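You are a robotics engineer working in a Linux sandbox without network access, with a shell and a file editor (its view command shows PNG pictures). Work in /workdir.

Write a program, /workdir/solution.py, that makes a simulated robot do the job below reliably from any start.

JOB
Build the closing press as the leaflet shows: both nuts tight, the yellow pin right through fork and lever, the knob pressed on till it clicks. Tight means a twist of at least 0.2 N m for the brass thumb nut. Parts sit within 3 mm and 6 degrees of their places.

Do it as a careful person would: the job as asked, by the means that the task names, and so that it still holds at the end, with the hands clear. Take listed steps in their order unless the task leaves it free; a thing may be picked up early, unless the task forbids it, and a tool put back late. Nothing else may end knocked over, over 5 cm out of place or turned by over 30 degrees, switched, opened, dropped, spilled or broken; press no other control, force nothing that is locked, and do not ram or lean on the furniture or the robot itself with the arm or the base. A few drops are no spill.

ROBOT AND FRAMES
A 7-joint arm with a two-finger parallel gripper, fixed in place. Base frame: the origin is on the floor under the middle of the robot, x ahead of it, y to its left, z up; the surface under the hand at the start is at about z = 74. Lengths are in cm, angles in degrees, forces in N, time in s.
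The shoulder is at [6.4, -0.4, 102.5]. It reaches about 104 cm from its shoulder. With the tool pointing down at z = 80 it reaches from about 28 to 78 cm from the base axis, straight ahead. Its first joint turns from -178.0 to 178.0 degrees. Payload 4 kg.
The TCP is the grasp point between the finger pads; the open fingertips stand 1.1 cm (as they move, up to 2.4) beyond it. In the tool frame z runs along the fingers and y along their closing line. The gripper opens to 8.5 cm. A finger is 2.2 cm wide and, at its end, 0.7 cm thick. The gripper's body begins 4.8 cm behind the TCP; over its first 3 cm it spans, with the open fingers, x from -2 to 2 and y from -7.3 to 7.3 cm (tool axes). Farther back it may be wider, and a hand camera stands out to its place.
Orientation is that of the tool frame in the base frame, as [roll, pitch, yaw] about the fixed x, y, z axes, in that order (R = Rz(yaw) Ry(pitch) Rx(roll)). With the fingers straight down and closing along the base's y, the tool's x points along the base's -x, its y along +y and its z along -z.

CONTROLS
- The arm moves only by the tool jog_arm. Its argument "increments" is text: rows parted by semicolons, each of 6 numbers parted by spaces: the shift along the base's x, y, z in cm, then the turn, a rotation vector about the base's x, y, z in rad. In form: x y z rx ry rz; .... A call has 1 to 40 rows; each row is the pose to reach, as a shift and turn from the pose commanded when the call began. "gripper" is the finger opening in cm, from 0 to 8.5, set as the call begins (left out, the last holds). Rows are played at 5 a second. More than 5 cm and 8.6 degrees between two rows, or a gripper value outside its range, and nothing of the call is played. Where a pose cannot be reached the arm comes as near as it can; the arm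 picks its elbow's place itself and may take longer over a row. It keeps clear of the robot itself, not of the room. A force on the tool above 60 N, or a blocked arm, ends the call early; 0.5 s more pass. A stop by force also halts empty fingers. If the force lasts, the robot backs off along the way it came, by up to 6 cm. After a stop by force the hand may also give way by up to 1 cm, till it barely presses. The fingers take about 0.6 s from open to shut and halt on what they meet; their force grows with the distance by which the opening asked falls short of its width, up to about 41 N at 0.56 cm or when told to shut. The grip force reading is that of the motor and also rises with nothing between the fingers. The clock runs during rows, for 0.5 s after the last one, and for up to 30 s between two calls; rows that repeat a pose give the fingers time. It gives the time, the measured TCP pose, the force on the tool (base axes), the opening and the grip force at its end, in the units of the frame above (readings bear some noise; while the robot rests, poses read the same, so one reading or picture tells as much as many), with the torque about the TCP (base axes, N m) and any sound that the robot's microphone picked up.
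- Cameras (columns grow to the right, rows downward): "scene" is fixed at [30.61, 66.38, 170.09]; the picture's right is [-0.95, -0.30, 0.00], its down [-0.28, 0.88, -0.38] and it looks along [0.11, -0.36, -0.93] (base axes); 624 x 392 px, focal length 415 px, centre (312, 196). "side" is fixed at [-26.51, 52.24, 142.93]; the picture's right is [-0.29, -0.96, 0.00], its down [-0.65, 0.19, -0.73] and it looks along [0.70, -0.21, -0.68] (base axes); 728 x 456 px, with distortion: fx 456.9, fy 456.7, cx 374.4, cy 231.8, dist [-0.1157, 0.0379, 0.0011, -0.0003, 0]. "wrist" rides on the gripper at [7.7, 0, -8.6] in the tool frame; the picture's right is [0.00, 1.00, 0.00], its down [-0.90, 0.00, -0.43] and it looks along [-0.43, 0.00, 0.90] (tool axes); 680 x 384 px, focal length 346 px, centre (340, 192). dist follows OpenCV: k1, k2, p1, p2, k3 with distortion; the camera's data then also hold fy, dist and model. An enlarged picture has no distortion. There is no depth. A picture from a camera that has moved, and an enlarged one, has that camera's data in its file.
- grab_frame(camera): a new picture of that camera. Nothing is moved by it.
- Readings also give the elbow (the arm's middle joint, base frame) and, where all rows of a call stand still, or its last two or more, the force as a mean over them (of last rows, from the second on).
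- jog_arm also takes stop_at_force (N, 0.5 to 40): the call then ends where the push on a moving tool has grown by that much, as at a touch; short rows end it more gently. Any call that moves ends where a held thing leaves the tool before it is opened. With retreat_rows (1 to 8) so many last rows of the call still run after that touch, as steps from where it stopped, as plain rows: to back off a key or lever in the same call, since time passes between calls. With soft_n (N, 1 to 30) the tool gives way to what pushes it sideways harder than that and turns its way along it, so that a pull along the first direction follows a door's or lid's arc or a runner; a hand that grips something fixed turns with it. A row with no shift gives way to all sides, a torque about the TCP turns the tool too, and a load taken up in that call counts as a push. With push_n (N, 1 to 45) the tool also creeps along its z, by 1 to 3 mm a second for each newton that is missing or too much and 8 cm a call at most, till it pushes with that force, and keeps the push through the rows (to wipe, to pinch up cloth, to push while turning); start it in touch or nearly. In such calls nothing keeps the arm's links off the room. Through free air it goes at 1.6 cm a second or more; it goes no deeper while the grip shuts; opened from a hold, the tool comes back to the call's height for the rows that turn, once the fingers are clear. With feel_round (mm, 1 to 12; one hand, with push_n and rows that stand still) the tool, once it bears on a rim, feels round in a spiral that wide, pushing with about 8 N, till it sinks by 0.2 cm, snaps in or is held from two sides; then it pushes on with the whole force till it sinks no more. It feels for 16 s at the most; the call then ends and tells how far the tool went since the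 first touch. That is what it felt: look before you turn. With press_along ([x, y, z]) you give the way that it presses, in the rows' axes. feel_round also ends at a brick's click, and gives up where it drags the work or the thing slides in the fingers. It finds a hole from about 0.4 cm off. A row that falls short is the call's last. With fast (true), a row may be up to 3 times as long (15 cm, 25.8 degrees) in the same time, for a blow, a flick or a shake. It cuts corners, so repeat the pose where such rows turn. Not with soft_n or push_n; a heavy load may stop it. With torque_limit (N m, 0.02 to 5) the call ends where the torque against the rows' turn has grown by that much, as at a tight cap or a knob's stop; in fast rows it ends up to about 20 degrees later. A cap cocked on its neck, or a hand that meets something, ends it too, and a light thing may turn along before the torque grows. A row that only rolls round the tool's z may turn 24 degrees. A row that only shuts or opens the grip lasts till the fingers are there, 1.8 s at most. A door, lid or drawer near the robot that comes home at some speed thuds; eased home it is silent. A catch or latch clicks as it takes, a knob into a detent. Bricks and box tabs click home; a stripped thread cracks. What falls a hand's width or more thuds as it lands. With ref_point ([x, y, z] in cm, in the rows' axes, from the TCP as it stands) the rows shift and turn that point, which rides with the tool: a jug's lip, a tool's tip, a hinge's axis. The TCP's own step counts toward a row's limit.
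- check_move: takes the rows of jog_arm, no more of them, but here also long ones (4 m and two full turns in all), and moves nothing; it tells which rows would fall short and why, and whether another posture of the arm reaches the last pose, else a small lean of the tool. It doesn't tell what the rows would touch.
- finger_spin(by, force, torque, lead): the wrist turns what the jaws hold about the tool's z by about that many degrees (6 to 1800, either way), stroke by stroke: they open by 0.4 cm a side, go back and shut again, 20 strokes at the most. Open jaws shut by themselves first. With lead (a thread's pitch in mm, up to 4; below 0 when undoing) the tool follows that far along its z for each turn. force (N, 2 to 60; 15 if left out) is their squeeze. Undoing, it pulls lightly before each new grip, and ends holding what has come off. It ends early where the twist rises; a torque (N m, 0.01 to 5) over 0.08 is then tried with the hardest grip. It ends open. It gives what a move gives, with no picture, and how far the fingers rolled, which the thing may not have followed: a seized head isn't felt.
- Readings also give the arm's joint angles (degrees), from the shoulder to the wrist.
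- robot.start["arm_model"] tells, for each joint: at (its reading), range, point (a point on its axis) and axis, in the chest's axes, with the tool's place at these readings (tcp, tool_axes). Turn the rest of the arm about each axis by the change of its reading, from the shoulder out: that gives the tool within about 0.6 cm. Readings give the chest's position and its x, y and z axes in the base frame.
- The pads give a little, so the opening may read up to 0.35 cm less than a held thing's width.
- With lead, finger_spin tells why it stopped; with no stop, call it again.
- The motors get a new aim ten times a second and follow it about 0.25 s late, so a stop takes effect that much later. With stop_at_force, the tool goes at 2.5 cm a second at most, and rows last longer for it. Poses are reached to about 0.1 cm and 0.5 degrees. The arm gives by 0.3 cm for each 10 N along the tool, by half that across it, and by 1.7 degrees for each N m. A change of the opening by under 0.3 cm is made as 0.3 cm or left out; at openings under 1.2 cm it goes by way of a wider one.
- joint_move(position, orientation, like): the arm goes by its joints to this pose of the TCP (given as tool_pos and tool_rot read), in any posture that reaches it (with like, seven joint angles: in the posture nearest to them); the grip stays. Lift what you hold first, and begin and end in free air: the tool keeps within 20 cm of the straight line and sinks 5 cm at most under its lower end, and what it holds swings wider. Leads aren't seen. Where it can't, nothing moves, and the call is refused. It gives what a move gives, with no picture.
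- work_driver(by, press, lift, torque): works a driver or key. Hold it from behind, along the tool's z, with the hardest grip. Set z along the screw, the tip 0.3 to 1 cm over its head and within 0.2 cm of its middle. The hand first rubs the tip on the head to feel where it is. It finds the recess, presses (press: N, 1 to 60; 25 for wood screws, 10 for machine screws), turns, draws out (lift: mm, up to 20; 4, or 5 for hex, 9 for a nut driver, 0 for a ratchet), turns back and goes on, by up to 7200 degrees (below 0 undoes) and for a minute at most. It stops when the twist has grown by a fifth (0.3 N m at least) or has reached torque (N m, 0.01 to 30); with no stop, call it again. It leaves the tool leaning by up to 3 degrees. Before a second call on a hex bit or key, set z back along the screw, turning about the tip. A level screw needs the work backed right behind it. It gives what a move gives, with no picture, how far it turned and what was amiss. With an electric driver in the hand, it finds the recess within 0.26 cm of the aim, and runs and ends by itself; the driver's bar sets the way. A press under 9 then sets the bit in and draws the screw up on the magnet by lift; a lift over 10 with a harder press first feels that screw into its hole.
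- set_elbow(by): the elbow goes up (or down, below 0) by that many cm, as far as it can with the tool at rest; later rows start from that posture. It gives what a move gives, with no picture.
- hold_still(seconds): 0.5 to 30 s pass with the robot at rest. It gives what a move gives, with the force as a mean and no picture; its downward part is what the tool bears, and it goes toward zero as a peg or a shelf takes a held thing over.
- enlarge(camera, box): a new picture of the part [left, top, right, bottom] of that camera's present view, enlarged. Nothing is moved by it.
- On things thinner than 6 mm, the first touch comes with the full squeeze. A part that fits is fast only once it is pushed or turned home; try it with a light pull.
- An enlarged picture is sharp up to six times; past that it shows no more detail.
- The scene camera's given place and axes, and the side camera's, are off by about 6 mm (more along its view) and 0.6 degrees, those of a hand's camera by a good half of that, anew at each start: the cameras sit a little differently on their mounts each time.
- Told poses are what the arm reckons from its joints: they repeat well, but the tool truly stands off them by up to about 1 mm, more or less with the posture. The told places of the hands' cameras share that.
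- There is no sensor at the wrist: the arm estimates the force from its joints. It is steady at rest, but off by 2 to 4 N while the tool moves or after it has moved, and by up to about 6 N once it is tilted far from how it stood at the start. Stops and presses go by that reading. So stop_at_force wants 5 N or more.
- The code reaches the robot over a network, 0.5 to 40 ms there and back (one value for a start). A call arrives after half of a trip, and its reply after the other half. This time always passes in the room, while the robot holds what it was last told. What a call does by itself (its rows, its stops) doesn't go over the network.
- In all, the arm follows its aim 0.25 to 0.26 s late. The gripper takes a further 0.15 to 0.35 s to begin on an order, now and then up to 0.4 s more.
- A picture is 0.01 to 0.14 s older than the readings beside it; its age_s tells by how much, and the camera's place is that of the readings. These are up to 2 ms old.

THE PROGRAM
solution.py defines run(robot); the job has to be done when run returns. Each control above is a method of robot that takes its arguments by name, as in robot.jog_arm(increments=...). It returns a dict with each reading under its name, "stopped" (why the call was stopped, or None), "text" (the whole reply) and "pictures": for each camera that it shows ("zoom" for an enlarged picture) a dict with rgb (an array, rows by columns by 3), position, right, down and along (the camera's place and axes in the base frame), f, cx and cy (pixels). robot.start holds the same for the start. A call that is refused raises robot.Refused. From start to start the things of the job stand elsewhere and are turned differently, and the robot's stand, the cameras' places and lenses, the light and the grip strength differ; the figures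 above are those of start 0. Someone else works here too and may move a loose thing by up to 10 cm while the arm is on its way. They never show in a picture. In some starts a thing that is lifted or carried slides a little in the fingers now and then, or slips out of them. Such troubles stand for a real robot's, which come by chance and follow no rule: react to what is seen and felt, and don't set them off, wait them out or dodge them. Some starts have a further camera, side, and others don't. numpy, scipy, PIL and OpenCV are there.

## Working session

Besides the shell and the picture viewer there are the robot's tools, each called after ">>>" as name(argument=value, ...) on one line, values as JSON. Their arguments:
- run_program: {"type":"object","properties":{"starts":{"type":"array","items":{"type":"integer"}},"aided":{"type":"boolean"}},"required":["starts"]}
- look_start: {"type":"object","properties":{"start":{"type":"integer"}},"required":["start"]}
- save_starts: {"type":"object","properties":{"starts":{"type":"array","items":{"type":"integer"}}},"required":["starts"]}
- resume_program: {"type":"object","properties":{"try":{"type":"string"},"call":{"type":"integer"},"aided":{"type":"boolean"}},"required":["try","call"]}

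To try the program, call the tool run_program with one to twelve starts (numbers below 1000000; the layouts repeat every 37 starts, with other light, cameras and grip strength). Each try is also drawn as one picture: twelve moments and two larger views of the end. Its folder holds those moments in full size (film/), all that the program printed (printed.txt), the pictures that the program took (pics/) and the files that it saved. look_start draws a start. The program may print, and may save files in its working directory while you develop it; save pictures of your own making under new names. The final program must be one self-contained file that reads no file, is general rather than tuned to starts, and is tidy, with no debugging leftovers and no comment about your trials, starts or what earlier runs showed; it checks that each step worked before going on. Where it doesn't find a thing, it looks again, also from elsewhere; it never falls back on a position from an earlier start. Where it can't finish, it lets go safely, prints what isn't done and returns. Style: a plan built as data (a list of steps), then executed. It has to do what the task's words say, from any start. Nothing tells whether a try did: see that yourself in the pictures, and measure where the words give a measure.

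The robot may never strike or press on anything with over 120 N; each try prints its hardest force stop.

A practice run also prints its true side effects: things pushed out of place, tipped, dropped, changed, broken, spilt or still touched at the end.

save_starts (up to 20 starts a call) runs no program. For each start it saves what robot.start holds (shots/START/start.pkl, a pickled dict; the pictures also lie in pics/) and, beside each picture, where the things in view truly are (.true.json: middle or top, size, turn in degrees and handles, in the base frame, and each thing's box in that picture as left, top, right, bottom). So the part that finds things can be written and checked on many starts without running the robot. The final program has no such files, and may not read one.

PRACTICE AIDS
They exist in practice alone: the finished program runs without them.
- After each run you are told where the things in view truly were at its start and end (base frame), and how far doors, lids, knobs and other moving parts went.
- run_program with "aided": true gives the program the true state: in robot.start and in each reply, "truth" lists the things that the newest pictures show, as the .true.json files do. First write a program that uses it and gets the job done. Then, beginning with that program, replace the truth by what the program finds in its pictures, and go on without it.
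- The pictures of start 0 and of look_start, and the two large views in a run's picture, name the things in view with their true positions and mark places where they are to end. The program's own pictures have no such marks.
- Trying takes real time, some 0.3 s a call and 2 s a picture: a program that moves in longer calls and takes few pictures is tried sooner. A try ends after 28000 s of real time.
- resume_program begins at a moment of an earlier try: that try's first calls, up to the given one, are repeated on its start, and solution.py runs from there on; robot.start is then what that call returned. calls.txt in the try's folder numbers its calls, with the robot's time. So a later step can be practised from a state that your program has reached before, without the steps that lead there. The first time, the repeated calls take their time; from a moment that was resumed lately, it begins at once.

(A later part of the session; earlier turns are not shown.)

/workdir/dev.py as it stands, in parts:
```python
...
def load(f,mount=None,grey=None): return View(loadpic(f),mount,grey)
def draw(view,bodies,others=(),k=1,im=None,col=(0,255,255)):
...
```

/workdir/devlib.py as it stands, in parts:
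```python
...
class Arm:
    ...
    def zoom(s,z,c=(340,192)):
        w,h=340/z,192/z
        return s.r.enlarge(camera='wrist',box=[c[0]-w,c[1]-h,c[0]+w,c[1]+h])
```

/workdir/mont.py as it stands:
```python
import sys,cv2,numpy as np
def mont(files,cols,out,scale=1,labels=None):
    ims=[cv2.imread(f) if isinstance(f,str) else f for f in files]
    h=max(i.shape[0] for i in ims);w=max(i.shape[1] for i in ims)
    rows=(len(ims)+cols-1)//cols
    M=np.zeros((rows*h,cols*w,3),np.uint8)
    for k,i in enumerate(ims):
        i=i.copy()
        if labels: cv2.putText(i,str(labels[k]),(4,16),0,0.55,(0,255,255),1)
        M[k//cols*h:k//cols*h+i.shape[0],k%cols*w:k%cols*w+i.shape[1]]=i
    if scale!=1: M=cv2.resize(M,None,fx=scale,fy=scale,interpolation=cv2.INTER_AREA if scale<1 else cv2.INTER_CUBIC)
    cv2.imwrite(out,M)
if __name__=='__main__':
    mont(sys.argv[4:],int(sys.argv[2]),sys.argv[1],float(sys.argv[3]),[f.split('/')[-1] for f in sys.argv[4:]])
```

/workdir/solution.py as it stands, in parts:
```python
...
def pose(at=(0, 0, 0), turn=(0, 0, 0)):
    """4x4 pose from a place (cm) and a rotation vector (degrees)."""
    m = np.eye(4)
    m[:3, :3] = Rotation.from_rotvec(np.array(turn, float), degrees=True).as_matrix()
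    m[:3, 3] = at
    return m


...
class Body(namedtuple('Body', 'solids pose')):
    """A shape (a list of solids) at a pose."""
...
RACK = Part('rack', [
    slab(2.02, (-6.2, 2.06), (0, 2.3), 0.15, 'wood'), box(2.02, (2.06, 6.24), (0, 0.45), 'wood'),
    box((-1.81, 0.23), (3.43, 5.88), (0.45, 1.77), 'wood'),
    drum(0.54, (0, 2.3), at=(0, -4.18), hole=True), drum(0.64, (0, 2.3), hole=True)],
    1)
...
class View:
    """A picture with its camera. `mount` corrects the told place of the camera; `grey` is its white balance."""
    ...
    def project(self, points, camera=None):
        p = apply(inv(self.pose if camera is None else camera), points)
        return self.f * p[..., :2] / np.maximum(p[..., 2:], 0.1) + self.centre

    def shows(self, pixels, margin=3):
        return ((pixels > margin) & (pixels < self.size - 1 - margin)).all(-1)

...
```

View /workdir/runs/064_start1042/film.png

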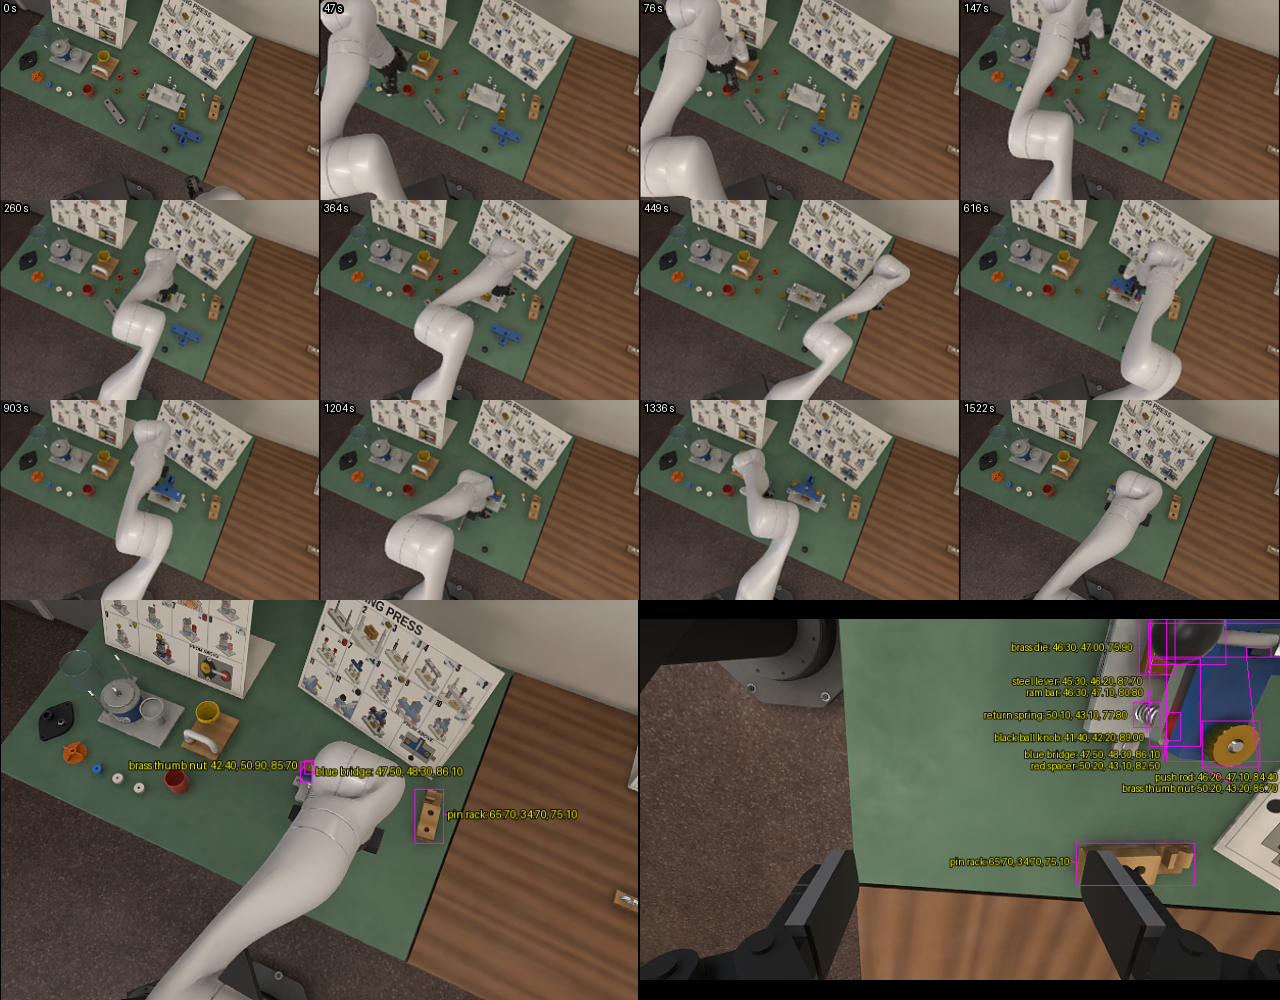

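```bash
cd /workdir && cp solution.py keep_solution_064.py.txt && cat > t_rack.py <<'P'
from dev import *
d='runs/'+sys.argv[1]; target=np.array(eval(sys.argv[2]))
fs=sorted(glob.glob(f'{d}/pics/*zoom.png'),key=lambda s:int(os.path.basename(s).split('_')[0]))
out=[]
for i,f in enumerate(fs):
    j=json.load(open(f[:-3]+'json')); j['rgb']=np.zeros((384,680,3),np.uint8); v=View(j)
    if v.shows(v.project(target),20): out.append(i)
print([(i,os.path.basename(fs[i]).split('_')[0]) for i in out])
pick=[int(a) for a in sys.argv[3:]] or out[::max(1,len(out)//12)][:12]
ims=[]
for i in pick:
    v=load(fs[i]); ims.append(draw(v,[Body(RACK.solids,pose((*target[:2],74),-45*Z))]))
mont(ims,3,'v/a.png',1,[f'{i} {os.path.basename(fs[i])}' for i in pick])
P
python3 t_rack.py 064_start1042 "(61.2,36.4,75.1)"
```

```text
[(0, '006'), (1, '008'), (2, '011'), (5, '018'), (8, '025'), (13, '037'), (14, '039'), (15, '042'), (16, '045'), (21, '058'), (22, '060'), (23, '063'), (28, '075'), (29, '077'), (30, '080'), (31, '082'), (46, '137'), (49, '145'), (55, '170'), (58, '177'), (64, '201'), (65, '205'), (71, '221'), (73, '231'), (75, '235'), (76, '237'), (77, '239'), (100, '316'), (102, '322'), (104, '328'), (109, '347'), (120, '380'), (121, '412'), (130, '443'), (133, '479'), (151, '530'), (152, '532'), (153, '534'), (154, '536'), (169, '583'), (171, '588'), (172, '590'), (173, '592'), (178, '610'), (181, '619'), (190, '648'), (193, '659'), (195, '663'), (198, '673')]
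```

View /workdir/v/a.png

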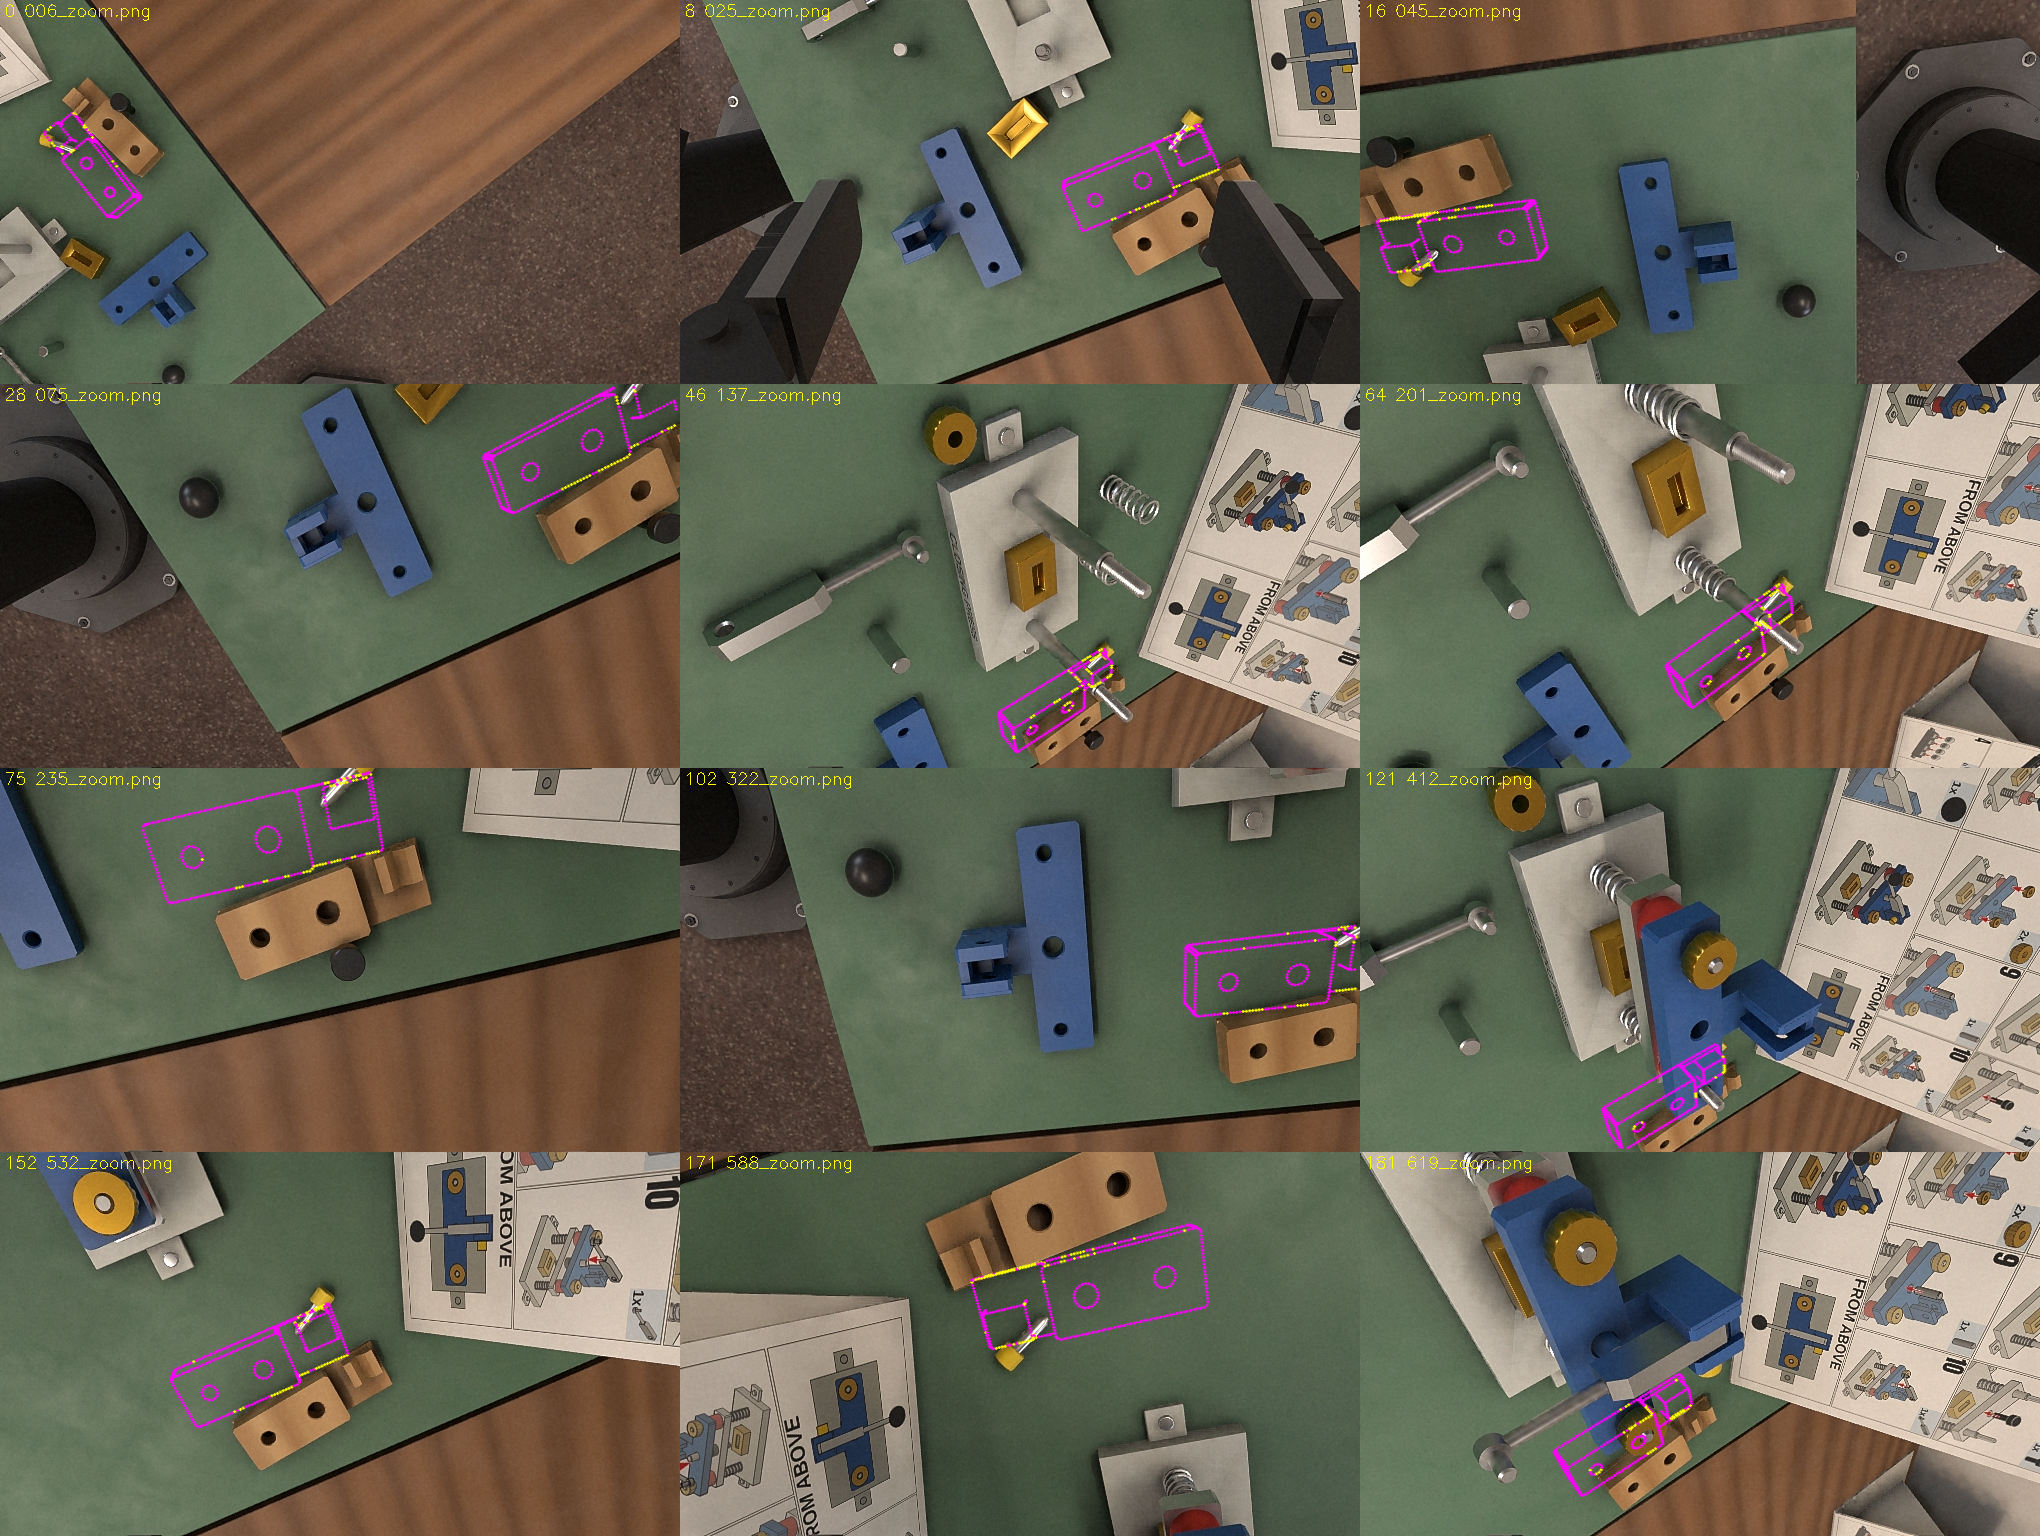

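```bash
cd /workdir && cmp solution.py runs/064_start1048/solution.py && echo same && grep -n "open(\|truth\|pickle" solution.py; python3 t_pin.py 064 2>/dev/null | sed -E 's/\[.*(\(-2, [^)]*\), \(-1, [^)]*\))\]/\1/'; for d in runs/064_start*; do echo -n "$(grep -c finger_spin $d/calls.txt) "; done; python3 - <<'P'
import cv2,glob,numpy as np
ims=[]
for d in sorted(glob.glob('runs/064_start*')):
    fs=sorted(glob.glob(d+'/pics/*zoom.png'),key=lambda s:int(s.split('/')[-1].split('_')[0]))
    im=cv2.imread(fs[-1]); cv2.putText(im,d[-4:],(8,24),0,0.8,(0,255,255),2); ims.append(im)
cv2.imwrite('v/a.png',np.vstack([np.hstack(ims[i:i+3]) for i in range(0,12,3)]))
P
```

```text
same
runs/064_start1042 cal?
064_start1047 (-2, -0.05), (-1, 0.01)
8 8 8 8 8 8 8 8 8 8 8 8 
```

View /workdir/v/a.png

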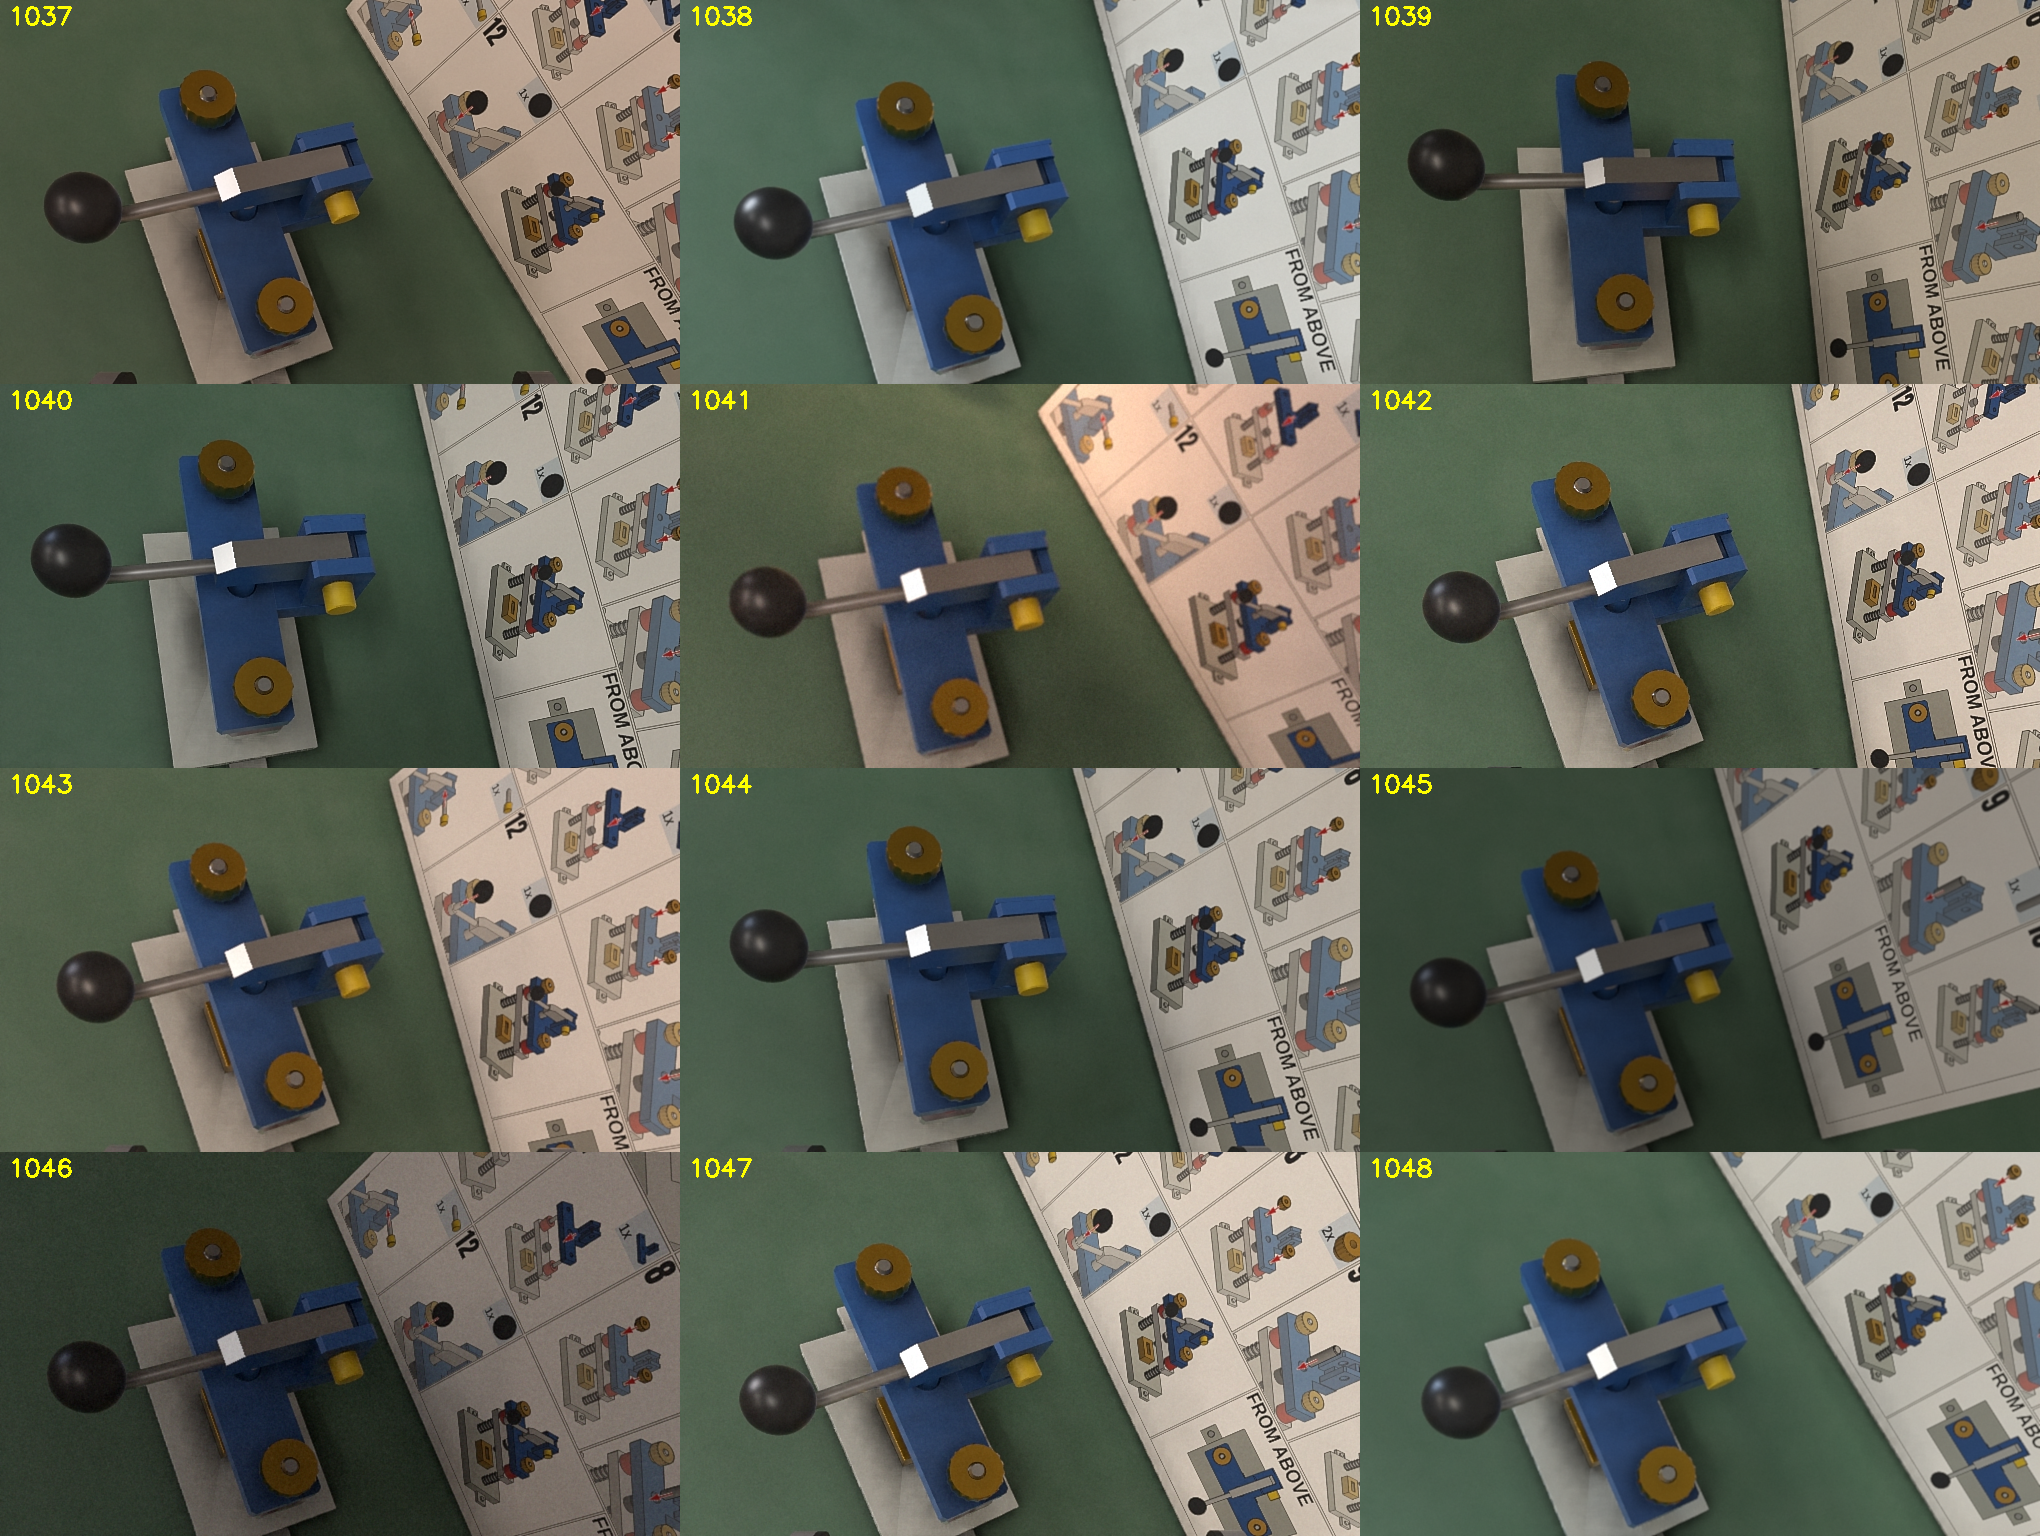

